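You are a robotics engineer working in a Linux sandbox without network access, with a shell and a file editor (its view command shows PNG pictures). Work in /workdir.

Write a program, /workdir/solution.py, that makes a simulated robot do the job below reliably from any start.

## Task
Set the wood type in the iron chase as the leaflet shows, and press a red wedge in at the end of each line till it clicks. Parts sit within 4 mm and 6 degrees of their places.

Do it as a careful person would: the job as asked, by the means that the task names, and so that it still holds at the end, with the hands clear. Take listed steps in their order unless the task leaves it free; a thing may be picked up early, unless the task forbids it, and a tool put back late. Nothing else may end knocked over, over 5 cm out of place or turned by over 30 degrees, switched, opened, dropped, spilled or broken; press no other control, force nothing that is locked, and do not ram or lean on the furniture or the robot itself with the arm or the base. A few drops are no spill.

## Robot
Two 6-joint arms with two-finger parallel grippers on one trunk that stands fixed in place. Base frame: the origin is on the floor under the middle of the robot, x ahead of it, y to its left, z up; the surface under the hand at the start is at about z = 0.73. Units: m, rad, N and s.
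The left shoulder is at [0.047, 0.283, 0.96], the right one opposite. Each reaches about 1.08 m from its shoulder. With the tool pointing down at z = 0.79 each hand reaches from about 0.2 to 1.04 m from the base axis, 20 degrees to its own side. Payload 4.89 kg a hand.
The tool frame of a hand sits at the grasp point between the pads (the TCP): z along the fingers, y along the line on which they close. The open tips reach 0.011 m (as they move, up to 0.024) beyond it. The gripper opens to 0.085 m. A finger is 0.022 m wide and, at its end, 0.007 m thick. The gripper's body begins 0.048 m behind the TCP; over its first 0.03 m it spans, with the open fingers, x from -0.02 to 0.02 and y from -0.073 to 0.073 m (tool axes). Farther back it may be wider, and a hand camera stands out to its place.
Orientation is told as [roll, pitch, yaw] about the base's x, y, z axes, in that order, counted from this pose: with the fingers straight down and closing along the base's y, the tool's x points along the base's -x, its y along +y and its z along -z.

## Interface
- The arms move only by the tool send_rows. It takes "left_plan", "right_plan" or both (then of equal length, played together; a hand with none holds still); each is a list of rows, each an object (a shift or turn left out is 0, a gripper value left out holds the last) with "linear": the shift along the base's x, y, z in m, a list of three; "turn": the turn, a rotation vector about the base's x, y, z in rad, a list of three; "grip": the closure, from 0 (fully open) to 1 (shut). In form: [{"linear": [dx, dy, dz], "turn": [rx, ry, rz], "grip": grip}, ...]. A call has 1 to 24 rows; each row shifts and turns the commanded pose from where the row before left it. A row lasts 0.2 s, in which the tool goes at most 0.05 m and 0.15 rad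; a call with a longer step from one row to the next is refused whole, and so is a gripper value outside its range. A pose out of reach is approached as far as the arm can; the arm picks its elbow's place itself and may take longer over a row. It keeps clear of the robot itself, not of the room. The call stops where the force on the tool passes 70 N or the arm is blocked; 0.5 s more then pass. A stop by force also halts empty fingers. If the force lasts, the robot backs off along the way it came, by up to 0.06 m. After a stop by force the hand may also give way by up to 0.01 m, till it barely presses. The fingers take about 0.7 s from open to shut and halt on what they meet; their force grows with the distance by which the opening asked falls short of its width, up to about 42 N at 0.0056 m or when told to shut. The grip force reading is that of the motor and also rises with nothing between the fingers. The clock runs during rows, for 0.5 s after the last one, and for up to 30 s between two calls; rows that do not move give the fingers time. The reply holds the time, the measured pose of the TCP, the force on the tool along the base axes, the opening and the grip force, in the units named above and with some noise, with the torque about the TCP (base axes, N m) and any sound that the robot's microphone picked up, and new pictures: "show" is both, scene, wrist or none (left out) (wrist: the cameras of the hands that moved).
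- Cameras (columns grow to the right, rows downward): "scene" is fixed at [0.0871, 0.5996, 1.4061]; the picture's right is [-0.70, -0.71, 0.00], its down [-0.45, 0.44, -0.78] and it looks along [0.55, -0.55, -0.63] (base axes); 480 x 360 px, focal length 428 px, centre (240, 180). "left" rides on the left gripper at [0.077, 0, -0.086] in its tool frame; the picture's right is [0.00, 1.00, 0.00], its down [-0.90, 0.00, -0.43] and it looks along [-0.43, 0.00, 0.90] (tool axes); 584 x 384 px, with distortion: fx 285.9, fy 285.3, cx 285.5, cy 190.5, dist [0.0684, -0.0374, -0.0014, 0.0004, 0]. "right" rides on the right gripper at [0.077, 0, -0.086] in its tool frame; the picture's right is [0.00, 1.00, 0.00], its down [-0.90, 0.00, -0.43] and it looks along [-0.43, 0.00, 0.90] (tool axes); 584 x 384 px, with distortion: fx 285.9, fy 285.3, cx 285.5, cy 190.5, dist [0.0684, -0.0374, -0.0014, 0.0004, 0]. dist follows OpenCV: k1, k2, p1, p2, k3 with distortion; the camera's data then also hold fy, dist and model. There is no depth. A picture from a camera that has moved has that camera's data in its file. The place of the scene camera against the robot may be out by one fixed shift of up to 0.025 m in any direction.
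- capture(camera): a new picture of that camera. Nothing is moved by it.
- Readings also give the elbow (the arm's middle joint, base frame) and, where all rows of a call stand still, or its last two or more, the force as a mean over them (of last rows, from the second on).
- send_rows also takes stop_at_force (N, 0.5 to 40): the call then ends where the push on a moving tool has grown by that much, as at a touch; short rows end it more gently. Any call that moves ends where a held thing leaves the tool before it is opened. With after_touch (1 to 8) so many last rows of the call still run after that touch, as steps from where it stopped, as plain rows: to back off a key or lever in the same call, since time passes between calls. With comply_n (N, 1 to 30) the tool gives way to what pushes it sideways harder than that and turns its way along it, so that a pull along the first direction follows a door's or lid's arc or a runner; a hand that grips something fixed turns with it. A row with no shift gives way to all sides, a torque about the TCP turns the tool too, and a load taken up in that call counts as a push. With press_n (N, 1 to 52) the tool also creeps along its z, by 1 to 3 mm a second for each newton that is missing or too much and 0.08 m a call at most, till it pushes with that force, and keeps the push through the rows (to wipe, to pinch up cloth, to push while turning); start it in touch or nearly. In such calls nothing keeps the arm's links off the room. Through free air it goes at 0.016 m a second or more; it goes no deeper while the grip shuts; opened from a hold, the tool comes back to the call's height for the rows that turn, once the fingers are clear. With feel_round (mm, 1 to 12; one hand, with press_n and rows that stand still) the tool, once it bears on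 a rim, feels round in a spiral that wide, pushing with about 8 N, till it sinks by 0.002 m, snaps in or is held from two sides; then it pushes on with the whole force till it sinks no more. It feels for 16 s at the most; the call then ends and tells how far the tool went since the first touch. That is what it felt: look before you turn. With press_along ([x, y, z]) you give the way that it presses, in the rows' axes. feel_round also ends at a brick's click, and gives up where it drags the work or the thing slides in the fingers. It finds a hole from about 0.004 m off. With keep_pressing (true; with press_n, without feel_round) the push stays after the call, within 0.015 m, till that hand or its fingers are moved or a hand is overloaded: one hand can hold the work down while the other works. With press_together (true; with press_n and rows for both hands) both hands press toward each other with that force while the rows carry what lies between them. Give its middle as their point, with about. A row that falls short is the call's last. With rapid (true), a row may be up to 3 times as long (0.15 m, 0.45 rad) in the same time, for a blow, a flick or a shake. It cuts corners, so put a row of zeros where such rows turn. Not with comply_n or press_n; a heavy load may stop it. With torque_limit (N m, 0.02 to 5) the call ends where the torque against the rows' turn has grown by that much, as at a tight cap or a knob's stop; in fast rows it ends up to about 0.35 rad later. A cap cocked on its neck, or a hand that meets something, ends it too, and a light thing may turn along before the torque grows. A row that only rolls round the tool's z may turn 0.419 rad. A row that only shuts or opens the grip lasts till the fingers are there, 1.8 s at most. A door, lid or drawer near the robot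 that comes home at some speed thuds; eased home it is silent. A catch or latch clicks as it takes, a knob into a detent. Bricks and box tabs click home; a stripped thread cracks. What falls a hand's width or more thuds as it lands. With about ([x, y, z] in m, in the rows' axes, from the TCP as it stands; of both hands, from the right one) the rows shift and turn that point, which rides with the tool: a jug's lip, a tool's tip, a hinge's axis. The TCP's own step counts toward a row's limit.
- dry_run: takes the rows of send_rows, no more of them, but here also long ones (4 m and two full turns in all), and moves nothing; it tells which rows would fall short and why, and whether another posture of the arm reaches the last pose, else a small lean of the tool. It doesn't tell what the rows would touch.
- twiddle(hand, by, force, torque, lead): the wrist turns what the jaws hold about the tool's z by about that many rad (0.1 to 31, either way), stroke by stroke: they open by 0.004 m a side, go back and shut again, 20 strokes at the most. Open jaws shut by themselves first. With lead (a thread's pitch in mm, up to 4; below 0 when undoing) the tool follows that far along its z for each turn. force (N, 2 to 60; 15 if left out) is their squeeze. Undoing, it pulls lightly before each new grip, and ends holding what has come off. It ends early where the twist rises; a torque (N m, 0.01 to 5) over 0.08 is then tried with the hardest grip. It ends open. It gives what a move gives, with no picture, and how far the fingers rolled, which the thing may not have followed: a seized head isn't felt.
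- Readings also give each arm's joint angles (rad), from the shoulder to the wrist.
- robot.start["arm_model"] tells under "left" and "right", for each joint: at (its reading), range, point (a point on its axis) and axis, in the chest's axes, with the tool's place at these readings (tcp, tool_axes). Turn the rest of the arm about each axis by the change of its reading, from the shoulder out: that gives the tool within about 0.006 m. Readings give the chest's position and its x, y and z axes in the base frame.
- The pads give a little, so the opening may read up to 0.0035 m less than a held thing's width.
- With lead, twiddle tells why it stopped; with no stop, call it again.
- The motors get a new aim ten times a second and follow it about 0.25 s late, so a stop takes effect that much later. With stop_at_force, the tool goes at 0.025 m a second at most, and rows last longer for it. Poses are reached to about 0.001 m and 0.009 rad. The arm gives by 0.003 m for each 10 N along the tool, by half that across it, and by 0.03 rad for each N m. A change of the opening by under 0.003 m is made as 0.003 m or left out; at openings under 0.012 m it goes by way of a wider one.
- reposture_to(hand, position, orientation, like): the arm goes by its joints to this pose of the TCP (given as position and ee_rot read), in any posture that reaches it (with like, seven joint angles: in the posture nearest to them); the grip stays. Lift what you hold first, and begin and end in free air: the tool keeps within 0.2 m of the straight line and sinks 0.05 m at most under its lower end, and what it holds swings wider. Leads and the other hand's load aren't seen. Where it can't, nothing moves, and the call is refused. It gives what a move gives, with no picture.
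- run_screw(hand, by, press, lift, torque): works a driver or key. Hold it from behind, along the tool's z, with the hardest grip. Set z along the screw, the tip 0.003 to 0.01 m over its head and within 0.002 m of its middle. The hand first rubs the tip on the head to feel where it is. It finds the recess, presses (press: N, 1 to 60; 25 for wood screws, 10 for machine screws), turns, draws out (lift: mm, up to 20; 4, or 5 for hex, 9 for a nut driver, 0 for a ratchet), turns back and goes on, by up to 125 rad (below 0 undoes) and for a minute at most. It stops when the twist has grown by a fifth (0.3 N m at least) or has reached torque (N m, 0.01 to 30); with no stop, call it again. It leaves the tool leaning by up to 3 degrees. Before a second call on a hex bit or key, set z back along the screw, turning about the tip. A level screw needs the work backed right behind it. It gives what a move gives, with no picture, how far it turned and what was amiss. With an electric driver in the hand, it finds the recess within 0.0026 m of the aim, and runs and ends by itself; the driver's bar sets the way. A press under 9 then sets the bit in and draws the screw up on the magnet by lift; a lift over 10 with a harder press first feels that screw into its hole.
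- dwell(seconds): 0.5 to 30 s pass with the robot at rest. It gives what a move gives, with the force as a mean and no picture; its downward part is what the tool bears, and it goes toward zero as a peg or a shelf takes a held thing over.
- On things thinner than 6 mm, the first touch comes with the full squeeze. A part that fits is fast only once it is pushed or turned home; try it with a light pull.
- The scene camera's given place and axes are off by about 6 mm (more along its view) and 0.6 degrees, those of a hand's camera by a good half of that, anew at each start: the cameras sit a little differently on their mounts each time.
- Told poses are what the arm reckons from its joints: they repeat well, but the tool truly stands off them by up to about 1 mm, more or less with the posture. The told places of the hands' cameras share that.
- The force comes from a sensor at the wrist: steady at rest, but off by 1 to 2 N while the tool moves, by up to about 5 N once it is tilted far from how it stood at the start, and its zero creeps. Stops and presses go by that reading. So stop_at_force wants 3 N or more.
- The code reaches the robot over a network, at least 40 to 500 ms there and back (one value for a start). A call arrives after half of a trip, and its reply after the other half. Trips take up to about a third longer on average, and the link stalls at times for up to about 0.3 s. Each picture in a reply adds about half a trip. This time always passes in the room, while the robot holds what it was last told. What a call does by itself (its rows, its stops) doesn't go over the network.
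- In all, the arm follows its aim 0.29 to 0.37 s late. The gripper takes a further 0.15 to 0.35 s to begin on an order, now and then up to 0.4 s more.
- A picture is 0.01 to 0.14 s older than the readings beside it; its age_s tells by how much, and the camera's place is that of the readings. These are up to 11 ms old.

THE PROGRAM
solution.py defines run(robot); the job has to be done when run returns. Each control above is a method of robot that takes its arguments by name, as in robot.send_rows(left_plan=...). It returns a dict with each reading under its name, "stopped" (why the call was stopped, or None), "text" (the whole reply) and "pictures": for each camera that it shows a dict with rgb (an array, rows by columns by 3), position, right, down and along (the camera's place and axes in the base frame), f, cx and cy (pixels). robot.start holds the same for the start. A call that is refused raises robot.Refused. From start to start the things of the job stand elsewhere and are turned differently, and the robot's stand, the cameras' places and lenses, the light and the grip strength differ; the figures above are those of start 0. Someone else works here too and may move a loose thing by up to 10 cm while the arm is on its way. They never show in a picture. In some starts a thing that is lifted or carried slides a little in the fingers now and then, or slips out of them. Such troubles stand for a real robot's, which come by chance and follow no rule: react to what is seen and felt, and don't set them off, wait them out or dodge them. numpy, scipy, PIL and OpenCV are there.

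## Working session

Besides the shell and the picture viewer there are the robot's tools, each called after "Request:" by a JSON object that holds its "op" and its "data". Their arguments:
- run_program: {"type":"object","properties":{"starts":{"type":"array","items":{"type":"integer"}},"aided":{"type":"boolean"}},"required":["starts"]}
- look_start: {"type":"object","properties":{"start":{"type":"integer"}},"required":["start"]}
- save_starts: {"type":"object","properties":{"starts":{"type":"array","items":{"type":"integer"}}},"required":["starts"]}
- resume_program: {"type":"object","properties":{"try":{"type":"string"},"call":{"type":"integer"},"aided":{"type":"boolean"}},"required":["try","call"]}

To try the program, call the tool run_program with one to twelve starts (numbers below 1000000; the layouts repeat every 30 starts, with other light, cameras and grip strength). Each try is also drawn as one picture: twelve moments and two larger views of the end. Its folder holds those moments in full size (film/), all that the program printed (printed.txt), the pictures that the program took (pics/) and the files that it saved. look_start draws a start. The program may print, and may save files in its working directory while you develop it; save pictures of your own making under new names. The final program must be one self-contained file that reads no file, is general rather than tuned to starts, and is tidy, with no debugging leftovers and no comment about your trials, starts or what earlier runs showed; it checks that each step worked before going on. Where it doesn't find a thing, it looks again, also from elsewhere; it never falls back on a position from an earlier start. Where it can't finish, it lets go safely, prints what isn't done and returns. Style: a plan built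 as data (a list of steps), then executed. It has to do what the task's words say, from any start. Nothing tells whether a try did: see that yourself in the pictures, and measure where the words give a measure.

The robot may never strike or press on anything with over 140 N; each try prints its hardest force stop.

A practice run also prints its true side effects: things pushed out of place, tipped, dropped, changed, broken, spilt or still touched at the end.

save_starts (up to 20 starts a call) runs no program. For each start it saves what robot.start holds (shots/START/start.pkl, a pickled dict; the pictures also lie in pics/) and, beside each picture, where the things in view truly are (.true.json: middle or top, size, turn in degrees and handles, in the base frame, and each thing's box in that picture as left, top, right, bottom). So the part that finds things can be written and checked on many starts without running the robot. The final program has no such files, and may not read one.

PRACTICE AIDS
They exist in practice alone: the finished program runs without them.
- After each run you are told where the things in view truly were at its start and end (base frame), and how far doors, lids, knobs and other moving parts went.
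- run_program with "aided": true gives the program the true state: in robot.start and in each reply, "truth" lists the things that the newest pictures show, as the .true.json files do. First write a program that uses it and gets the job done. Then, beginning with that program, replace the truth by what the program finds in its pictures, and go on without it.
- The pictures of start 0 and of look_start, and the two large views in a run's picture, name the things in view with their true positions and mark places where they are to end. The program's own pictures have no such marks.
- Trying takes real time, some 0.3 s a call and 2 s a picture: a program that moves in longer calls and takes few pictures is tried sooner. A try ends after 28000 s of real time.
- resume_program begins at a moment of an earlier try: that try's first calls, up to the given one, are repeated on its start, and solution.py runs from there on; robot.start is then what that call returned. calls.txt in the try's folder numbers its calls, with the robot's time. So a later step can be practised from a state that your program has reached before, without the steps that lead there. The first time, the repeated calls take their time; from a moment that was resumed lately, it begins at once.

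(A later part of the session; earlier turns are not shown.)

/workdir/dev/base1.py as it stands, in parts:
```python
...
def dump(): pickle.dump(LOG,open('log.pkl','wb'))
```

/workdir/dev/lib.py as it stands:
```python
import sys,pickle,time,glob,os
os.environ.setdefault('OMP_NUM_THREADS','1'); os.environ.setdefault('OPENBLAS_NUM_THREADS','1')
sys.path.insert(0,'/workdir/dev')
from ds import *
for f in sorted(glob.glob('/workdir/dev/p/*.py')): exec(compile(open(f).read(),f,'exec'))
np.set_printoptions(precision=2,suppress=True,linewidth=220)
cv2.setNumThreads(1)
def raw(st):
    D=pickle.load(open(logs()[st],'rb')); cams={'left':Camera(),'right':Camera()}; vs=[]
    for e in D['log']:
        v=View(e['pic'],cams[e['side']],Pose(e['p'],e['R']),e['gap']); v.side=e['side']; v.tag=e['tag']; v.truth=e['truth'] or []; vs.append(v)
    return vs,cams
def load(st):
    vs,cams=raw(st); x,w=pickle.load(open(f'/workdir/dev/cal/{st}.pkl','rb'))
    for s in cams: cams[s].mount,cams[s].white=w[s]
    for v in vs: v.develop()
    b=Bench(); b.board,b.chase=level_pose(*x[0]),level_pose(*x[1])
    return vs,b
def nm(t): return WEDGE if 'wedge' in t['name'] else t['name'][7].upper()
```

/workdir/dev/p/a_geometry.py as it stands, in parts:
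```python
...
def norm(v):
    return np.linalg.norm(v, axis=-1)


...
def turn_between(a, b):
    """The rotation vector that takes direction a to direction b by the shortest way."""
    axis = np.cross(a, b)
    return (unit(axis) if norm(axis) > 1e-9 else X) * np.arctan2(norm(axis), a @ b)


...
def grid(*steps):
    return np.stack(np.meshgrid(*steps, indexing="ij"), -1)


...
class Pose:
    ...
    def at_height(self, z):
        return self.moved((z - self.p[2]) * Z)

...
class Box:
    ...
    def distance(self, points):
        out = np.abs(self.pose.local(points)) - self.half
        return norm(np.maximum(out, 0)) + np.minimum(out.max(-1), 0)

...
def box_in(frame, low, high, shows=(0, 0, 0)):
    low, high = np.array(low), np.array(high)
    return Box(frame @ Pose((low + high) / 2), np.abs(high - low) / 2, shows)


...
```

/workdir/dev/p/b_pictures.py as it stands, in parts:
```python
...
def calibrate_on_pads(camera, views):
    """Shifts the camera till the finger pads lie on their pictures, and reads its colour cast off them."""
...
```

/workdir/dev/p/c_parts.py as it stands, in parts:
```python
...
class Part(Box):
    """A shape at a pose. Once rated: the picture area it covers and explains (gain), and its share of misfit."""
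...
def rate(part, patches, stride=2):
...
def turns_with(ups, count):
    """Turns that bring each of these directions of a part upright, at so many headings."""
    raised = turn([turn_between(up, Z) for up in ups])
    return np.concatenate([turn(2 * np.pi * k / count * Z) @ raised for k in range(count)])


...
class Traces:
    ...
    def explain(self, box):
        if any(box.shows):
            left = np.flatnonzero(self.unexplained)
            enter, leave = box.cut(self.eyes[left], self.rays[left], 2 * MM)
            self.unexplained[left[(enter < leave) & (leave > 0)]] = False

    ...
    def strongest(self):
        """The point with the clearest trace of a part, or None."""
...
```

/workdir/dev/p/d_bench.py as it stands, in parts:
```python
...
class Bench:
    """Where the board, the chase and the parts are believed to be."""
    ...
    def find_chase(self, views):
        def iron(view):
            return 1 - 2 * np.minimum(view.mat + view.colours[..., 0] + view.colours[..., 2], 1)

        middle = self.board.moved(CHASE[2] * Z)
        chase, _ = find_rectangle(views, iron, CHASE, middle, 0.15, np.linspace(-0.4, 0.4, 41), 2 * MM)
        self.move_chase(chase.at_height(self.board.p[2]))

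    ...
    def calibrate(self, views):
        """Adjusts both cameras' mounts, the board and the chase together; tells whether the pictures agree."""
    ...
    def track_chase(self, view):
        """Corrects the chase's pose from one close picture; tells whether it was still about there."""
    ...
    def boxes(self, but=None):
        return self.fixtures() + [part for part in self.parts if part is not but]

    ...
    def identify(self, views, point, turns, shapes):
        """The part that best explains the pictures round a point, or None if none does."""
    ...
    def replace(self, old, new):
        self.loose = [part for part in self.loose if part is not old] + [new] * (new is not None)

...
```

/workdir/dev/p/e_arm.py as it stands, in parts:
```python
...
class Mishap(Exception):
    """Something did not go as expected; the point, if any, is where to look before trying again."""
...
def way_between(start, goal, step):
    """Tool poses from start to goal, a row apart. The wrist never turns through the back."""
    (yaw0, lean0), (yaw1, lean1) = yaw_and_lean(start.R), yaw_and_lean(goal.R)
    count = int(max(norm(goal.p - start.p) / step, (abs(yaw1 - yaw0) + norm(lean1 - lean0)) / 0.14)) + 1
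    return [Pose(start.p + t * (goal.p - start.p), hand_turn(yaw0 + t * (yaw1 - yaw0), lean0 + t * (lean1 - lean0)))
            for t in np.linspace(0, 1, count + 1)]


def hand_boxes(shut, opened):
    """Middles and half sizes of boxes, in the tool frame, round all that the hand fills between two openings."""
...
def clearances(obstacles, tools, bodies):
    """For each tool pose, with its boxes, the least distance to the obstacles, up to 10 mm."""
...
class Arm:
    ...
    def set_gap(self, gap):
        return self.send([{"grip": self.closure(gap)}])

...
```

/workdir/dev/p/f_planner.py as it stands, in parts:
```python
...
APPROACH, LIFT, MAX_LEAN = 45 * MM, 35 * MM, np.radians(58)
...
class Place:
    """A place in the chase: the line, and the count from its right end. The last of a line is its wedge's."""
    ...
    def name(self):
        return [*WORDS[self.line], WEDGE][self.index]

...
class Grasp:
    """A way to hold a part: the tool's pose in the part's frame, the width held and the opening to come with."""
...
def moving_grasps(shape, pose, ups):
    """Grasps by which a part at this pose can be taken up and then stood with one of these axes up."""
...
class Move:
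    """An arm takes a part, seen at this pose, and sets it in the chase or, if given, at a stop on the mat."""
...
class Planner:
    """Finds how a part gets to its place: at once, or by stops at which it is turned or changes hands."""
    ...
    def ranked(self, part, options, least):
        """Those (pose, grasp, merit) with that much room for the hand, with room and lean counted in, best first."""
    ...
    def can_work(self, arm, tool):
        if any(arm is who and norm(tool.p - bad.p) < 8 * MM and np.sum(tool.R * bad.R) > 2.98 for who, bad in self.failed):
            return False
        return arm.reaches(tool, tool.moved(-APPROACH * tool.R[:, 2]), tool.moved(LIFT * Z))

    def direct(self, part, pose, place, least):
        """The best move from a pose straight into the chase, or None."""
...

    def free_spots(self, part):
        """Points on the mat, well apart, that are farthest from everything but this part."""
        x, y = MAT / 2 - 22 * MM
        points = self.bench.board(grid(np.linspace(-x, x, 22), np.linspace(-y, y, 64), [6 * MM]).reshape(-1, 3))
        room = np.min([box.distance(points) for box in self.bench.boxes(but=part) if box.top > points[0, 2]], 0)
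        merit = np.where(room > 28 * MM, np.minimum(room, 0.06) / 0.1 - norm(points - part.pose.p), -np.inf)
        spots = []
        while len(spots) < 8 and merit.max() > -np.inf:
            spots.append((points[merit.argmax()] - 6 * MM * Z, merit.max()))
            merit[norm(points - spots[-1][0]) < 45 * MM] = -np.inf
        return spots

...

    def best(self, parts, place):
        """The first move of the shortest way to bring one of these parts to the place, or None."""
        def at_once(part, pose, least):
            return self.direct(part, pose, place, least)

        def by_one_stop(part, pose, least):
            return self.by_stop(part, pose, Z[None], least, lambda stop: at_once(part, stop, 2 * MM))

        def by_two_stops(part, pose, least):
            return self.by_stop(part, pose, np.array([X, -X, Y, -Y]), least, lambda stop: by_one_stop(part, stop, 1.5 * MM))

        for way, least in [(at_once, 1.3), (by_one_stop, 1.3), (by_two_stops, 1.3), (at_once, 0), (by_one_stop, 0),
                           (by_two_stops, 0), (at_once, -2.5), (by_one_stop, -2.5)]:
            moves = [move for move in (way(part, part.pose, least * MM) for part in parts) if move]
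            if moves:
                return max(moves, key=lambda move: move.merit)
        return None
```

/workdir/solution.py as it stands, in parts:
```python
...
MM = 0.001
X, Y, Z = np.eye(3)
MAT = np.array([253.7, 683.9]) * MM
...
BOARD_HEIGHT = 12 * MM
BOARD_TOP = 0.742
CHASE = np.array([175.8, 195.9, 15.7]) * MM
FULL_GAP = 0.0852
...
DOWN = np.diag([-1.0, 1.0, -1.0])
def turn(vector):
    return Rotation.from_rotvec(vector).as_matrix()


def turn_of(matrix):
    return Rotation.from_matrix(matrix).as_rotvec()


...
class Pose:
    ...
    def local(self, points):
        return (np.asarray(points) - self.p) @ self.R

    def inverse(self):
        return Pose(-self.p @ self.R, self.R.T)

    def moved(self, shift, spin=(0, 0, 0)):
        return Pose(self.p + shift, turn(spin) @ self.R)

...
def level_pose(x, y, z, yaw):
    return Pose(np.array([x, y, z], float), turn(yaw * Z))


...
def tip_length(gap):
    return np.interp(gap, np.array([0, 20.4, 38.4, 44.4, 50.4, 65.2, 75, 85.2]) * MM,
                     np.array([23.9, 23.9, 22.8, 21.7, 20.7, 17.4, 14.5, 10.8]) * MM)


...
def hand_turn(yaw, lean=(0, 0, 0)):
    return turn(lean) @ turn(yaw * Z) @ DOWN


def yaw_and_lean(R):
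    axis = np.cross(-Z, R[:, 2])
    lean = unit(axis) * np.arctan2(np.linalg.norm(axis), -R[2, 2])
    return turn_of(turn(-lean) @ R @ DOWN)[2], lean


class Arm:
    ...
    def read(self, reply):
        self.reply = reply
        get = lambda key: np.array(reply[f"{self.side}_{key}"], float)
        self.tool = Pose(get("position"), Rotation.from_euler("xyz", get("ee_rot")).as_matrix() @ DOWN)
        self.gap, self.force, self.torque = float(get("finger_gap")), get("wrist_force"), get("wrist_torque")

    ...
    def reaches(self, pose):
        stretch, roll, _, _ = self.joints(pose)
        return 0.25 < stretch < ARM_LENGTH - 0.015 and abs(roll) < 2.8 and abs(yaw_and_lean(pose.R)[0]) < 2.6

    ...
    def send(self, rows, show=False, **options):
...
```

```bash
cd /workdir/dev; python3 - <<'E'
s=open('p/f_planner.py').read()
a=s.index('    def free_spots('); b=s.index('    def best(')
s=s[:a]+'''    def free_spots(self, part, arms):
        """Points on the mat or just before the board, well apart, that have room and that one of the arms reaches."""
        x, y = MAT / 2 - 22 * MM
        across = np.linspace(-y, y, 64)
        points = self.bench.board(np.r_[grid(np.linspace(-x, x, 22), across, [0.0]).reshape(-1, 3),
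                                        grid([-x - 80 * MM], across, [-BOARD_HEIGHT]).reshape(-1, 3)])
        room = np.min([box.distance(points + 6 * MM * Z) for box in self.bench.boxes(but=part)
                       if box.top > self.bench.board.p[2] + MM], 0)
        merit = np.where(room > 30 * MM, np.minimum(room, 0.055) / 0.1 - norm(points - part.pose.p), -np.inf)
        spots = []
        while len(spots) < 10 and merit.max() > -np.inf:
            spot = points[merit.argmax()]
            if any(arm.reaches(Pose(spot + 0.08 * Z, DOWN)) for arm in arms):
                spots.append((spot, merit.max()))
            merit[norm(points - spot) < 45 * MM] = -np.inf
        return spots

    def stops(self, part, held, ups, spots, least):
        """Ways to stand a part, held by one of the grasps, with one of these axes up, best first."""
        options = []
        for (grasp, merit), up in itertools.product(held, ups):
            if -grasp.hold.R[:, 2] @ up > np.cos(MAX_LEAN):
                height = np.abs(up) @ part.half
                options += [(Pose(spot + height * Z, R), grasp, merit + near - 20 * height)
                            for R in turns_with([up], 12) for spot, near in spots]
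        return self.ranked(part, options, least)

    def by_stop(self, part, pose, ups, spots, least, goes_on):
        """The best move to a stop with one of these axes up from which the part can go on, or None."""
        options = [(pose, grasp, grasp.merit) for grasp in moving_grasps(part.shape, pose, ups)]
        ground, takers, held = [box_in(Pose(np.zeros(3)), (-1, -1, -1), (1, 1, 0))], {}, []
        for _, grasp, merit in self.ranked(part, options, least):
            if len(held) < 8 and all(np.sum(grasp.hold.R * other.hold.R) < 2.999 for other in takers):
                up = ups[np.argmin(ups @ grasp.hold.R[:, 2])]
                stood = Pose(np.abs(up) @ part.half * Z, turn(turn_between(up, Z))) @ grasp.hold
                if clearances(ground, [stood], [grasp.boxes])[0] > 2 * MM:
                    takers[grasp] = [arm for arm in self.arms if self.can_work(arm, pose @ grasp.hold)]
                    held += [(grasp, merit)] if takers[grasp] else []
        tried = set()
        for stop, grasp, merit in self.stops(part, held, ups, spots, MM):
            arms = [arm for arm in takers[grasp] if self.can_work(arm, stop @ grasp.hold)]
            key = np.round(np.r_[stop.p, stop.R.ravel()], 3).tobytes()
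            if arms and key not in tried:
                tried.add(key)
                if goes_on(stop):
                    return Move(min(arms, key=lambda arm: norm(pose.p - arm.base)), part, pose, grasp, merit, stop)
            if len(tried) > 20:
                break
        return None

'''+s[b:]
a=s.index('        def at_once('); b=s.index('        for way, least in')
s=s[:a]+'''        setters = [arm for arm in self.arms if arm.reaches(Pose(place.pose(self.bench.chase).p + 0.05 * Z, DOWN))]

        def at_once(part, pose, least):
            return self.direct(part, pose, place, least)

        def by_one_stop(part, pose, least):
            return self.by_stop(part, pose, Z[None], self.free_spots(part, setters), least,
                                lambda stop: at_once(part, stop, 2 * MM))

        def by_two_stops(part, pose, least):
            return self.by_stop(part, pose, np.array([X, -X, Y, -Y]), self.free_spots(part, self.arms), least,
                                lambda stop: by_one_stop(part, stop, 1.5 * MM))

'''+s[b:]
open('p/f_planner.py','w').write(s)
E
cat > p/g_job.py <<'E'

# ---------------------------------------------------------------------------------------------------- the job

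STOCK = Counter("".join(WORDS)) + Counter({WEDGE: len(WORDS), "E": 1})
# Points that the left arm looks at, in the board's frame, and its heading; the right arm's are their mirror images.
SURVEYS = [[(-0.09, 0.35, 0), (0.09, 0.35, 0), (0.11, 0.28, 1.5), (0.09, 0.17, 0), (-0.09, 0.17, 0), (-0.02, 0.02, 0),
            (0.11, 0.04, -1.5)],
           [(-0.16, 0.4, 0.8), (0, 0.42, 1.5), (0.1, 0.3, -1.5), (0.02, 0.25, 0), (-0.16, 0.22, -0.8), (0, 0.1, -1.5),
            (0.12, 0.02, 0), (-0.16, 0.03, 0)]]
ENTRY_GAP, RELEASE_PLAY = 3 * MM, 5 * MM


class Job:
    """The robot at work. A step either returns with its work checked or raises a Mishap."""

    def __init__(self, robot):
        self.arms = [Arm(robot, side) for side in ("left", "right")]
        self.bench, self.arm, self.held = Bench(), self.arms[0], None
        self.planner, self.surveys, self.locked = Planner(self.bench, self.arms), itertools.cycle(SURVEYS), set()
        self.trusted = None

    # ---- moving

    def use(self, arm):
        """Makes this the working arm, with the other one out of the way."""
        for other in self.arms:
            if other is not arm and norm(other.tool.p - other.rest.p) > 0.02:
                self.arm = other
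                self.travel(other.rest)
        self.arm = arm

    def travel(self, goal, **options):
        """Takes the tool to a pose, over everything on the bench but no higher than that needs."""
        arm, body = self.arm, hand_boxes(0, max(self.arm.gap, options.get("gap", 0)))
        if self.held:
            load = Part(self.held.part.shape, self.held.grasp.hold.inverse())
            body = np.concatenate([body, np.array([[load.pose.p], [np.abs(load.pose.R) @ load.half]])], 1)
        obstacles = self.bench.boxes() if self.bench.chase else []
        for rise in (0, 0.01, 0.02, 0.04, 0.07, 0.12):
            height = max(arm.tool.p[2], goal.p[2]) + rise
            ends = arm.tool.at_height(height), goal.at_height(height)
            way = way_between(*ends, 15 * MM)
            if clearances(obstacles, way, [body] * len(way)).min() > 6 * MM:
                break
        if not arm.move(*ends, goal, step=0.03 if self.held else 0.045, **options):
            raise Mishap(f"the {arm.side} arm was stopped on its way: {arm.reply['stopped']}", arm.tool.p)
        if norm(arm.tool.p - goal.p) > 8 * MM or np.sum(arm.tool.R * goal.R) < 2.99:
            raise Mishap(f"the {arm.side} arm did not get where it was sent")

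    def creep(self, goal, step, force):
        """Goes straight and slowly to a pose unless it touches something; tells whether it got there."""
        arrived = self.arm.move(goal, step=step, stop_at_force=force)
        self.check_grip()
        return arrived

    def check_grip(self):
        if self.held and not -4.5 * MM < self.arm.gap - self.held.grasp.width < 2 * MM:
            raise Mishap(f"the {self.held.part.name} is not between the fingers as it should be", self.arm.tool.p)

    def withdraw(self, distance, **options):
        if not self.arm.move(self.arm.tool.moved(-distance * self.arm.tool.R[:, 2]), step=0.02, **options):
            raise Mishap("the hand was stopped as it drew back", self.arm.tool.p)

    # ---- looking

    def viewpoint(self, arm, point, distance, yaw):
        """A pose with room round it from which the arm sees the point, as upright as its reach allows, or None."""
        body, obstacles = hand_boxes(0, FULL_GAP), self.bench.boxes() if self.bench.chase else []
        for lean, farther in itertools.product(np.arange(0, 0.85, 0.08), (0, 0.04)):
            pose = arm.viewpoint(point, distance + farther, yaw, lean)
            if arm.reaches(pose) and pose.p[2] > BOARD_TOP + 0.055 and clearances(obstacles, [pose], [body])[0] > 8 * MM:
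                return pose
        return None

    def look(self, poses):
        views = []
        for pose in filter(None, poses):
            self.travel(pose, gap=FULL_GAP, look=True)
            views.append(self.arm.view())
        return views

    def look_round(self, point):
        """Close pictures of a point from three sides."""
        self.use(min(self.arms, key=lambda arm: norm(point - arm.base) - 0.06 * (arm is self.arm)))
        point = np.r_[point[:2], self.bench.board.p[2]]
        sides = [(self.viewpoint(self.arm, point - 0.035 * turn(yaw * Z) @ X, 0.185, yaw) for yaw in yaws)
                 for yaws in ((-2.1, -1.7, -1.3), (0, 0.4, -0.4), (2.1, 1.7, 1.3))]
        return self.look([next(filter(None, side), None) for side in sides])

    def find_board(self):
        """Looks over the bench from above till the mat is found."""
        views = []
        for x, y in ((0.74, 0.22), (0.55, 0.4), (0.9, 0.45), (0.9, 0.05)):
            for arm in self.arms:
                self.use(arm)
                views += self.look([self.viewpoint(arm, np.array([x, y * arm.sign, BOARD_TOP]), 0.45, 0)])
                calibrate_on_pads(arm.camera, [view for view in views if view.camera is arm.camera])
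            if self.bench.find_board(views, level_pose(0.7, 0, BOARD_TOP, 0), 0.5, 0.6, 5 * MM):
                return self.bench.find_chase(views)
        raise Mishap("the board is not to be seen")

    def survey(self):
        """Pictures the whole board with both hands, calibrates on them and takes stock."""
        views, points = [], next(self.surveys)
        for arm in sorted(self.arms, key=lambda arm: arm is not self.arm):
            self.use(arm)
            own = self.look([self.viewpoint(arm, self.bench.board((x, y * arm.sign, 0)), 0.245, yaw * arm.sign)
                             for x, y, yaw in points])
            if not self.bench.parts:
                calibrate_on_pads(arm.camera, own)
            views += own
        if not self.bench.find_board(views, self.bench.board, 0.12, 0.15, 2 * MM):
            raise Mishap("the board is not where it was")
        self.bench.find_chase(views)
        if not self.bench.calibrate(views):
            raise Mishap("the pictures of the board and the chase do not agree")
        self.bench.strays = []
        self.review(views)

    def review(self, views, close_to=None):
        """Takes stock from the pictures, then looks closely at all that is not plainly an upright letter."""
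        bench, known = self.bench, len(self.bench.strays)
        bench.take_stock(views)
        surplus = Counter(part.name for part in bench.parts) - STOCK
        doubtful = [part for part in bench.loose if not part.inspected and
                    (not part.upright or part.misfit > GOOD_FIT or part.name == WEDGE or part.name in surplus)]
        for part, point in [(part, part.pose.p) for part in doubtful] + [(None, point) for point in bench.strays[known:]]:
            bench.replace(part, None)
            if part is None and (not self.missing() or any(box.distance(point) < 8 * MM for box in bench.parts)):
                continue
            close = views if close_to is not None and norm((point - close_to)[:2]) < 0.03 else self.look_round(point)
            sure = Counter(other.name for other in bench.parts if other not in doubtful)
            names = [WEDGE] if part and part.name == WEDGE else STOCK - sure
            for choice in (names, SHAPES):
                found = bench.identify(close, point, ANY_WAY, [SHAPES[name] for name in choice]) if choice else None
                if found and found.misfit < GOOD_FIT:
                    break
            if found:
                found.inspected = True
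                bench.replace(None, found)

    def missing(self):
        return STOCK - Counter(part.name for part in self.bench.parts)

    def search(self, point):
        """Looks again round a point, and over the whole board if that loses a part."""
        missing = self.missing().total() - (self.held is not None)
        self.held = None
        self.review(self.look_round(point), point)
        if self.missing().total() > missing:
            self.survey()

    # ---- handling

    def confirm(self, move):
        """Checks in the picture from over a part that it and what is round it are as believed, and corrects its pose."""
        bench, view, part = self.bench, self.arm.view(), move.part
        patches = bench.patches([view], part.pose.p, part)
        if abs(part.pose.R[2] @ part.up) > 0.9999:
            seen = fit_part(Part(part.shape, move.pose), patches, ON_THE_LEVEL, (3, 2, 1))
        else:
            seen = fit_part(Part(part.shape, move.pose), patches, np.array([5, 5, 0, 0, 0, 20]) * MM, (3, 2, 1), view.eye.R)
        if seen.misfit > FAIR_FIT or norm(seen.pose.p - part.pose.p) > 6 * MM:
            raise Mishap(f"the {part.name} is not where it was", part.pose.p)
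        if part.upright and part.name != WEDGE:
            best = max((rate(Part(SHAPES[name], pose), patches, 1) for name in LETTERS
                        for pose in (seen.pose, seen.pose @ HALF_TURN)), key=lambda other: other.gain)
            if best.gain > seen.gain + 0.02 * seen.area:
                bench.replace(part, best)
                raise Mishap(f"what was taken for the {part.name} reads otherwise from close by", part.pose.p)
        part.pose = move.pose = seen.pose
        if bench.traces([view], part.pose.p, 55 * MM).strongest() is not None:
            raise Mishap(f"something new lies near the {part.name}", part.pose.p)

    def pick(self, move):
        arm, part, grasp = move.arm, move.part, move.grasp
        self.use(arm)
        tool = move.pose @ grasp.hold
        self.travel(tool.moved(-APPROACH * tool.R[:, 2]), gap=grasp.opening, look=True)
        try:
            self.confirm(move)
        except Mishap:
            doubted, self.trusted = self.trusted, part.pose.p
            if doubted is None or norm(doubted - part.pose.p) > 3 * MM or part not in self.bench.loose:
                raise
        tool, self.trusted = move.pose @ grasp.hold, None
        self.planner.failed.append((arm, tool))
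        if not (self.creep(tool.moved(-12 * MM * tool.R[:, 2]), 5 * MM, 8) and self.creep(tool, 2.5 * MM, 8)):
            raise Mishap(f"the fingers met something on their way to the {part.name}", part.pose.p)
        arm.set_gap(0)
        self.held = move
        self.bench.replace(part, None)
        self.check_grip()
        arm.move(arm.tool.moved(LIFT * Z), step=0.012)
        self.check_grip()
        self.planner.failed.pop()

    def carry(self, pose):
        """Brings the held part to a pose and sees how it now sits in the fingers; gives the picture."""
        arm, move = self.arm, self.held
        self.travel(pose @ move.grasp.hold, look=True)
        self.check_grip()
        view, part = arm.view(), Part(move.part.shape, arm.tool @ move.grasp.hold.inverse())
        seen = fit_part(part, self.bench.patches([view], part.pose.p, part), np.array([0.6, 0.3, 0.6, 0, 20, 0]) * MM,
                        (3, 2, 1), arm.tool.R)
        hold = seen.pose.inverse() @ arm.tool
        if seen.misfit < FAIR_FIT:
            turned = np.sum(hold.R * move.grasp.hold.R) < 2.99
            hold = hold if turned else Pose(seen.pose.p, part.pose.R).inverse() @ arm.tool
            move.grasp = Grasp(hold, move.grasp.width, move.grasp.opening, 0)
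        return view, seen

    def let_go(self, play):
        self.arm.set_gap(self.held.grasp.width + play)
        self.held = None

    def stand(self, stop):
        """Stands the held part on a free spot."""
        bench, move = self.bench, self.held
        view, seen = self.carry(stop.moved(LIFT * Z))
        traces = bench.traces([view], stop.p, 40 * MM)
        traces.explain(seen)
        if seen.misfit < FAIR_FIT and traces.strongest() is not None:
            bench.strays.append(traces.strongest())
            raise Mishap("something lies on the spot that was free", stop.p)
        tool = stop @ move.grasp.hold
        if self.creep(tool.moved(8 * MM * Z), 5 * MM, 6):
            self.creep(tool.moved(0.3 * MM * Z), 1.5 * MM, 4)
        if self.arm.tool.p[2] > tool.p[2] + 8 * MM:
            raise Mishap(f"the {move.part.name} met something over the free spot", stop.p)
        self.let_go(move.grasp.opening - move.grasp.width)
        self.withdraw(APPROACH)
        if move.part.upright and abs(stop.R[2, 2] - 1) < 1e-6:
            move.part.pose = stop
            bench.replace(None, move.part)
        else:
            self.review(self.look_round(stop.p), stop.p)

    def insert(self, place):
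        """Lowers the held part into its pocket beside the one before it, and pushes a letter up to that."""
        bench, arm = self.bench, self.arm
        before = bench.seated.get(Place(place.line, place.index - 1))
        slack = 0 if before is None else bench.chase.local(before.pose.p)[1] - bench.chase.local(
            Place(place.line, place.index - 1).pose(bench.chase).p)[1]
        entry = 0 if place.name == WEDGE else ENTRY_GAP + max(slack, 0)
        view, seen = self.carry(place.pose(bench.chase).moved(entry * bench.chase.R[:, 1] + (TYPE_HEIGHT + 9 * MM) * Z))
        if seen.misfit > FAIR_FIT or seen.tilt > 0.2:
            raise Mishap(f"the {place.name} sits askew in the fingers")
        bench.loose.append(seen)
        tracked = bench.track_chase(view)
        bench.replace(seen, None)
        if not tracked:
            raise Mishap("the chase is not where it was", bench.chase.p)
        home = place.pose(bench.chase) @ self.held.grasp.hold
        floor = 1.5 * MM if place.name == WEDGE else 0.4 * MM
        for x, y in ((0, 0), (1.3, 0), (-1.3, 0), (0, 2), (0, -2), (2.6, 1), (-2.6, 1)):
            tool = home.moved(bench.chase.R @ (x * MM, entry + y * MM, 0))
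            if self.creep(tool.moved((POCKET_DEPTH + 2.5 * MM) * Z), 5 * MM, 6):
                for force in (5, 4):
                    if self.creep(tool.moved(floor * Z), 1.5 * MM, force) or arm.tool.p[2] < home.p[2] + 4 * MM:
                        break
            if arm.tool.p[2] < home.p[2] + 5 * MM:
                break
            arm.move(arm.tool.moved(8 * MM * Z), step=5 * MM)
        else:
            raise Mishap(f"the {place.name} does not go into the chase", bench.chase.p)
        if place.name != WEDGE:
            along = bench.chase.R[:, 1]
            self.creep(arm.tool.moved(((home.p - arm.tool.p) @ along - 0.3 * MM) * along), 0.6 * MM, 4)
        self.let_go(RELEASE_PLAY)
        self.withdraw(APPROACH, look=True)
        seen = self.seen_at(place, [arm.view()])
        if seen is None:
            raise Mishap(f"the {place.name} does not sit in its place", home.p)
        bench.seated[place] = seen

    def seen_at(self, place, views):
        """The part that stands in this place in the pictures, or None."""
        part = self.bench.seated.get(place) or Part(SHAPES[place.name], place.pose(self.bench.chase))
        seen = fit_part(part, self.bench.patches(views, part.pose.p, part), ON_THE_LEVEL, (3, 2, 1))
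        off = place.pose(self.bench.chase).inverse() @ seen.pose
        return seen if seen.misfit < FAIR_FIT and norm(off.p) < 4 * MM and abs(off.yaw) < 0.08 else None

    def recover(self, mishap):
        """Frees the hand, putting down what it still holds, and looks at where things went wrong."""
        arm, move = self.arm, self.held
        if move and arm.gap > 10 * MM and arm.tool.p[2] > self.bench.board.p[2] + 45 * MM or move and abs(
                arm.gap - move.grasp.width) < 4.5 * MM:
            arm.move(arm.tool.moved(LIFT * Z), step=0.012)
            move.grasp = Grasp(move.grasp.hold, arm.gap, arm.gap + 8 * MM, 0)
            move.part.pose = arm.tool @ move.grasp.hold.inverse()
            spots = [spot for spot in self.planner.free_spots(move.part, [arm])
                     if all(norm(spot[0] - point) > 45 * MM for point in self.bench.strays)]
            stops = self.planner.stops(move.part, [(move.grasp, 0)], move.part.up[None], spots, -5 * MM)
            stop = next((stop for stop, _, _ in stops if self.planner.can_work(arm, stop @ move.grasp.hold)), None)
            if stop is not None:
                self.stand(stop)
        elif move:
            arm.set_gap(move.grasp.opening)
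        if arm.tool.p[2] < BOARD_TOP + 0.06:
            self.withdraw(APPROACH)
        if mishap.point is not None and self.bench.chase:
            self.search(mishap.point)
        self.held = None

    # ---- steps

    def take_stock(self):
        self.find_board()
        self.survey()
        if self.missing():
            self.survey()

    def set_part(self, place):
        """Brings a part of the right kind to its place, by as many stops as it needs."""
        for _ in range(5):
            parts = [part for part in self.bench.loose if part.name == place.name]
            on_chase = [part for part in parts if np.all(np.abs(self.bench.chase.local(part.pose.p))[:2] < CHASE[:2] / 2)]
            move = self.planner.best(on_chase or parts, place)
            if move is None:
                self.planner.failed.clear()
                self.survey()
                raise Mishap(f"there is no {place.name} that a hand can take")
            self.pick(move)
            if move.stop is None:
                return self.insert(place)
            self.stand(move.stop)
        raise Mishap(f"the {place.name} does not come to stand upright within reach")

    def press_wedge(self, place):
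        """Presses a wedge down with the shut fingers, harder and harder, till it clicks."""
        arm, wedge = self.arm, self.bench.seated[place]
        if not self.clicked():
            top = wedge.pose.at_height(wedge.top + tip_length(0)).moved(3.5 * MM * self.bench.chase.R[:, 1])
            tool = Pose(top.p, hand_turn(np.pi / 2 * np.sign(yaw_and_lean(arm.tool.R)[0]) + self.bench.chase.yaw))
            self.travel(tool.moved(20 * MM * Z), gap=0)
            self.creep(tool, 2 * MM, 5)
            for force in (20, 35, 50):
                if not self.clicked():
                    arm.send([{"linear": [0, 0, 0]}] * 4, press_n=force)
            self.withdraw(APPROACH)
        if not self.clicked():
            raise Mishap(f"{place} did not click")
        self.locked.add(place)

    def clicked(self):
        return any(sound in self.arm.heard for sound in ("snap", "click"))

    def lock_line(self, place):
        if place not in self.bench.seated:
            for arm in self.arms:
                arm.heard = ""
            self.set_part(place)
        self.press_wedge(place)

    def check_forme(self):
        """Looks at the finished chase from two sides and names what does not stand in its place."""
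        self.use(min(self.arms, key=lambda arm: norm(self.bench.chase.p - arm.base)))
        views = self.look([self.viewpoint(self.arm, self.bench.chase((x, 0, 0.02)), 0.2, 0) for x in (-0.04, 0.04)])
        wrong = [str(place) for place in self.bench.seated if self.seen_at(place, views) is None]
        if wrong:
            raise Mishap("out of place in the chase: " + ", ".join(wrong))

    def clear_hands(self):
        self.use(None)


@dataclass(frozen=True)
class Step:
    text: str
    action: object
    args: tuple = ()
    tries: int = 3


LETTER_PLACES = [Place(line, index) for line, word in enumerate(WORDS) for index in range(len(word))]
WEDGE_PLACES = [Place(line, len(word)) for line, word in enumerate(WORDS)]
PLAN = [Step("find the board, the chase and the parts", Job.take_stock),
        *[Step(f"set {place}", Job.set_part, (place,), tries=10) for place in LETTER_PLACES],
        *[Step(f"press in {place}", Job.lock_line, (place,), tries=10) for place in WEDGE_PLACES],
        Step("check the finished forme", Job.check_forme, tries=1)]


def attempt(robot, job, action, *args):
    """Does an action; gives None, or the Mishap that ended it."""
    try:
        action(job, *args)
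    except Mishap as mishap:
        return mishap
    except robot.Refused as refusal:
        return Mishap(f"the robot refused a move: {refusal}")
    return None


def carry_out(robot, job, step):
    """Tries a step till it works, recovering from each mishap; tells whether it did."""
    for _ in range(step.tries):
        mishap = attempt(robot, job, step.action, *step.args)
        if mishap is None:
            return True
        for _ in range(3):
            if mishap:
                print(f"{step.text}: {mishap}")
                mishap = attempt(robot, job, Job.recover, mishap)
    return False


def run(robot):
    job = Job(robot)
    for number, step in enumerate(PLAN):
        if not carry_out(robot, job, step):
            print("Not done:", "; ".join(step.text for step in PLAN[number:]))
            break
    else:
        print("The three lines are set and their wedges have clicked.")
    attempt(robot, job, Job.clear_hands)
E
cat > x_dev.py <<'E'


# ======== development instrumentation (never part of the final program)
import pickle as _pk, time as _tm, functools as _ft, traceback as _tb
_LOG=open('dev.txt','w',buffering=1); _VIEWS=[]; _NOW=[0.0,0]
np.set_printoptions(precision=1,suppress=True,linewidth=200)
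def _say(*a): print('%6.1f #%d'%tuple(_NOW),*a,file=_LOG)
def _d(p): return p and f"{p.name[:1]}{np.degrees(p.tilt):.0f}:{p.misfit:.2f}@{np.round(p.pose.p*1000).astype(int).tolist()}y{np.degrees(p.pose.yaw):.0f}"
def _wrap(cls,name):
    def deco(f):
        old=getattr(cls,name)
        setattr(cls,name,_ft.wraps(old)(lambda *a,**k:f(old,*a,**k)))
    return deco
@_wrap(Arm,'send')
def _(old,self,rows,look=False,**o):
    p0=self.tool.p; ok=old(self,rows,look,**o); _NOW[0]=self.reply['time_s']; _NOW[1]+=(len(rows)+23)//24
    want=np.sum([r.get('linear',[0,0,0]) for r in rows],0)
    if o or not ok or self.reply.get('heard') or len(rows)==1:
        _say('    .',self.side[0],o,'want',want*1000,'miss',(self.tool.p-p0-want)*1000,'z%.1f'%(self.tool.p[2]*1000),'F',self.force,'gap%.1f'%(self.gap*1000),str(self.reply['stopped'] or '')[:70],self.reply.get('heard') or '')
    return ok
@_wrap(Arm,'view')
def _(old,self):
    v=old(self); pic=self.reply['pictures'][self.side]
    if not _VIEWS or _VIEWS[-1]['t']!=self.reply['time_s'] or _VIEWS[-1]['side']!=self.side:
        import inspect; job=_JOB[0] if _JOB else None; b=job and job.bench
        _VIEWS.append(dict(t=self.reply['time_s'],side=self.side,tag='/'.join(f.function for f in inspect.stack()[2:8] if f.function not in('_','<lambda>')),pic={**pic,'rgb':cv2.imencode('.png',pic['rgb'])[1]},p=self.tool.p,R=self.tool.R,gap=self.gap,truth=self.reply.get('truth'),
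            mount=self.camera.mount.copy(),white=self.camera.white.copy(),
            bench=b and b.chase and dict(board=(b.board.p,b.board.R),chase=(b.chase.p,b.chase.R),loose=[(p.name,p.pose.p,p.pose.R) for p in b.loose],seated=[((k.line,k.index),p.pose.p,p.pose.R) for k,p in b.seated.items()]),
            held=job and job.held and (job.held.part.name,job.held.grasp.hold.p,job.held.grasp.hold.R)))
    return v
_JOB=[]
@_wrap(Job,'__init__')
def _(old,self,robot): old(self,robot); _JOB.append(self)
@_wrap(Bench,'take_stock')
def _(old,self,views):
    k=list(self.loose); old(self,views); _say('stock v%d'%(len(_VIEWS)-1),len(self.parts),'-',[_d(p) for p in k if p not in self.loose],'+',[_d(p) for p in self.loose if p not in k],'strays',[np.round(p*1000) for p in self.strays])
@_wrap(Bench,'identify')
def _(old,self,views,point,turns,shapes):
    r=old(self,views,point,turns,shapes)
    if turns is ANY_WAY: _say('  inspect v%d'%(len(_VIEWS)-1),np.round(point*1000),''.join(s.name[0] for s in shapes),_d(r))
    return r
_fe=fit_edges
def fit_edges(model,start,spread,reaches):
    x,s=_fe(model,start,spread,reaches); _say('  edges share %.2f'%s,'moved',(x-start)[:7]*1000); return x,s
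@_wrap(Planner,'best')
def _(old,self,parts,place):
    t=_tm.process_time(); m=old(self,parts,place)
    if m:
        T=m.pose@m.grasp.hold; y,l=yaw_and_lean(T.R); s=f"{m.arm.side} {_d(m.part)} w{m.grasp.width*1000:.0f}/{m.grasp.opening*1000:.0f} yaw{np.degrees(y):.0f} lean{np.degrees(norm(l)):.0f} clear{1000*clearances(self.bench.boxes(but=m.part),[T],[m.grasp.boxes])[0]:.1f}"
        if m.stop: y,l=yaw_and_lean((m.stop@m.grasp.hold).R); s+=f" -> {np.round(m.stop.p*1000)} yaw{np.degrees(y):.0f} lean{np.degrees(norm(l)):.0f} up{Part(m.part.shape,m.stop).up}"
    _say('PLAN',place,m and s,'%.1fs'%(_tm.process_time()-t)); return m
_fp=fit_part
def fit_part(part,patches,spread,strides,axes=np.eye(3)):
    r=_fp(part,patches,spread,strides,axes); who=__import__('sys')._getframe(1).f_code.co_name
    if who in('confirm','carry','seen_at'): _say('  '+who,'v%d'%(len(_VIEWS)-1),r.name,'misfit %.2f area %.0f'%(r.misfit,r.area),'shift',(r.pose.p-part.pose.p)@axes*1000,'turn',np.degrees(turn_of(r.pose.R@part.pose.R.T)@axes))
    return r
_at=attempt
def attempt(robot,job,action,*args):
    m=_at(robot,job,action,*args)
    if m: _say('MISHAP',m)
    return m
_run=run
def run(robot):
    try: _run(robot)
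    finally:
        _say('cpu %.0f'%_tm.process_time(),'views',len(_VIEWS)); _pk.dump(_VIEWS,open('views.pkl','wb'))
E
cat > build.sh <<'E'
#!/bin/bash
cd /workdir; if [ "$1" = final ]; then cat dev/p/*.py > solution.py; else cat dev/p/*.py dev/x_dev.py > solution.py; fi; python3 -c "import runpy;runpy.run_path('solution.py')" && wc -l solution.py
E
chmod +x build.sh; ./build.sh; python3 t_plan.py 8 9 16
```

```text
1650 solution.py
8 13s
   C: NONE
   C: 0deg ry lean0->0 up[0 0 1] c9.5 0.9s ; 0deg ly lean0 c10.0 0.0s
   N: 0deg rx lean12->12 up[0 0 1] c7.3 0.4s ; 0deg ly lean0 c10.0 0.0s
   O: 0deg ry lean24->24 up[0 0 1] c7.0 0.5s ; 0deg ly lean0 c10.0 0.0s
   K: 0deg ry lean0->0 up[0 0 1] c9.5 0.5s ; 0deg ly lean0 c10.0 0.0s
   S: 0deg ry lean0->0 up[0 0 1] c8.4 0.5s ; 0deg ly lean0 c10.0 0.0s
   wedge: 0deg ry lean0->0 up[0 0 1] c8.0 0.4s ; 0deg ly lean0 c10.0 0.0s
9 4s
   C: 0deg rx lean24->24 up[0 0 1] c5.6 0.4s ; 0deg ly lean0 c10.0 0.0s
   I: 0deg lx lean0->0 up[0 0 1] c9.5 0.5s ; 0deg ly lean0 c10.0 0.0s
   N: 0deg ry lean0->0 up[0 0 1] c9.5 0.5s ; 0deg ly lean0 c10.0 0.0s
   O: 0deg lx lean12->12 up[0 0 1] c7.3 0.5s ; 0deg ly lean0 c10.0 0.0s
   S: 0deg ly lean24->24 up[0 0 1] c5.2 0.4s ; 0deg ly lean0 c10.0 0.0s
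   wedge: 0deg ry lean0->0 up[0 0 1] c8.0 0.4s ; 0deg ly lean0 c10.0 0.0s
   wedge: 180deg rx lean45->45 up[ 0 -1  0] c5.1 0.9s ; 90deg lx lean45->45 up[0 0 1] c10.0 0.1s ; 0deg ly lean0 c10.0 0.0s
16 3s
   S: 6deg ly lean6 c1.4 0.0s
   C: 90deg ry lean0->0 up[1 0 0] c4.0 0.6s ; 90deg ry lean45->45 up[0 0 1] c4.6 0.1s ; 0deg ry lean0 c10.0 0.0s
   I: 90deg ly lean0->0 up[1 0 0] c3.7 0.4s ; 90deg ly lean35->55 up[0 0 1] c2.3 0.1s ; 0deg ly lean0 c10.0 0.0s
   S: 0deg ry lean0->0 up[0 0 1] c9.5 0.8s ; 0deg ly lean0 c10.0 0.0s
   wedge: 0deg ry lean0->0 up[0 0 1] c8.0 0.5s ; 0deg ly lean0 c10.0 0.0s
   wedge: 90deg ry lean35->55 up[0 0 1] c4.3 0.1s ; 0deg ry lean0 c10.0 0.0s
```

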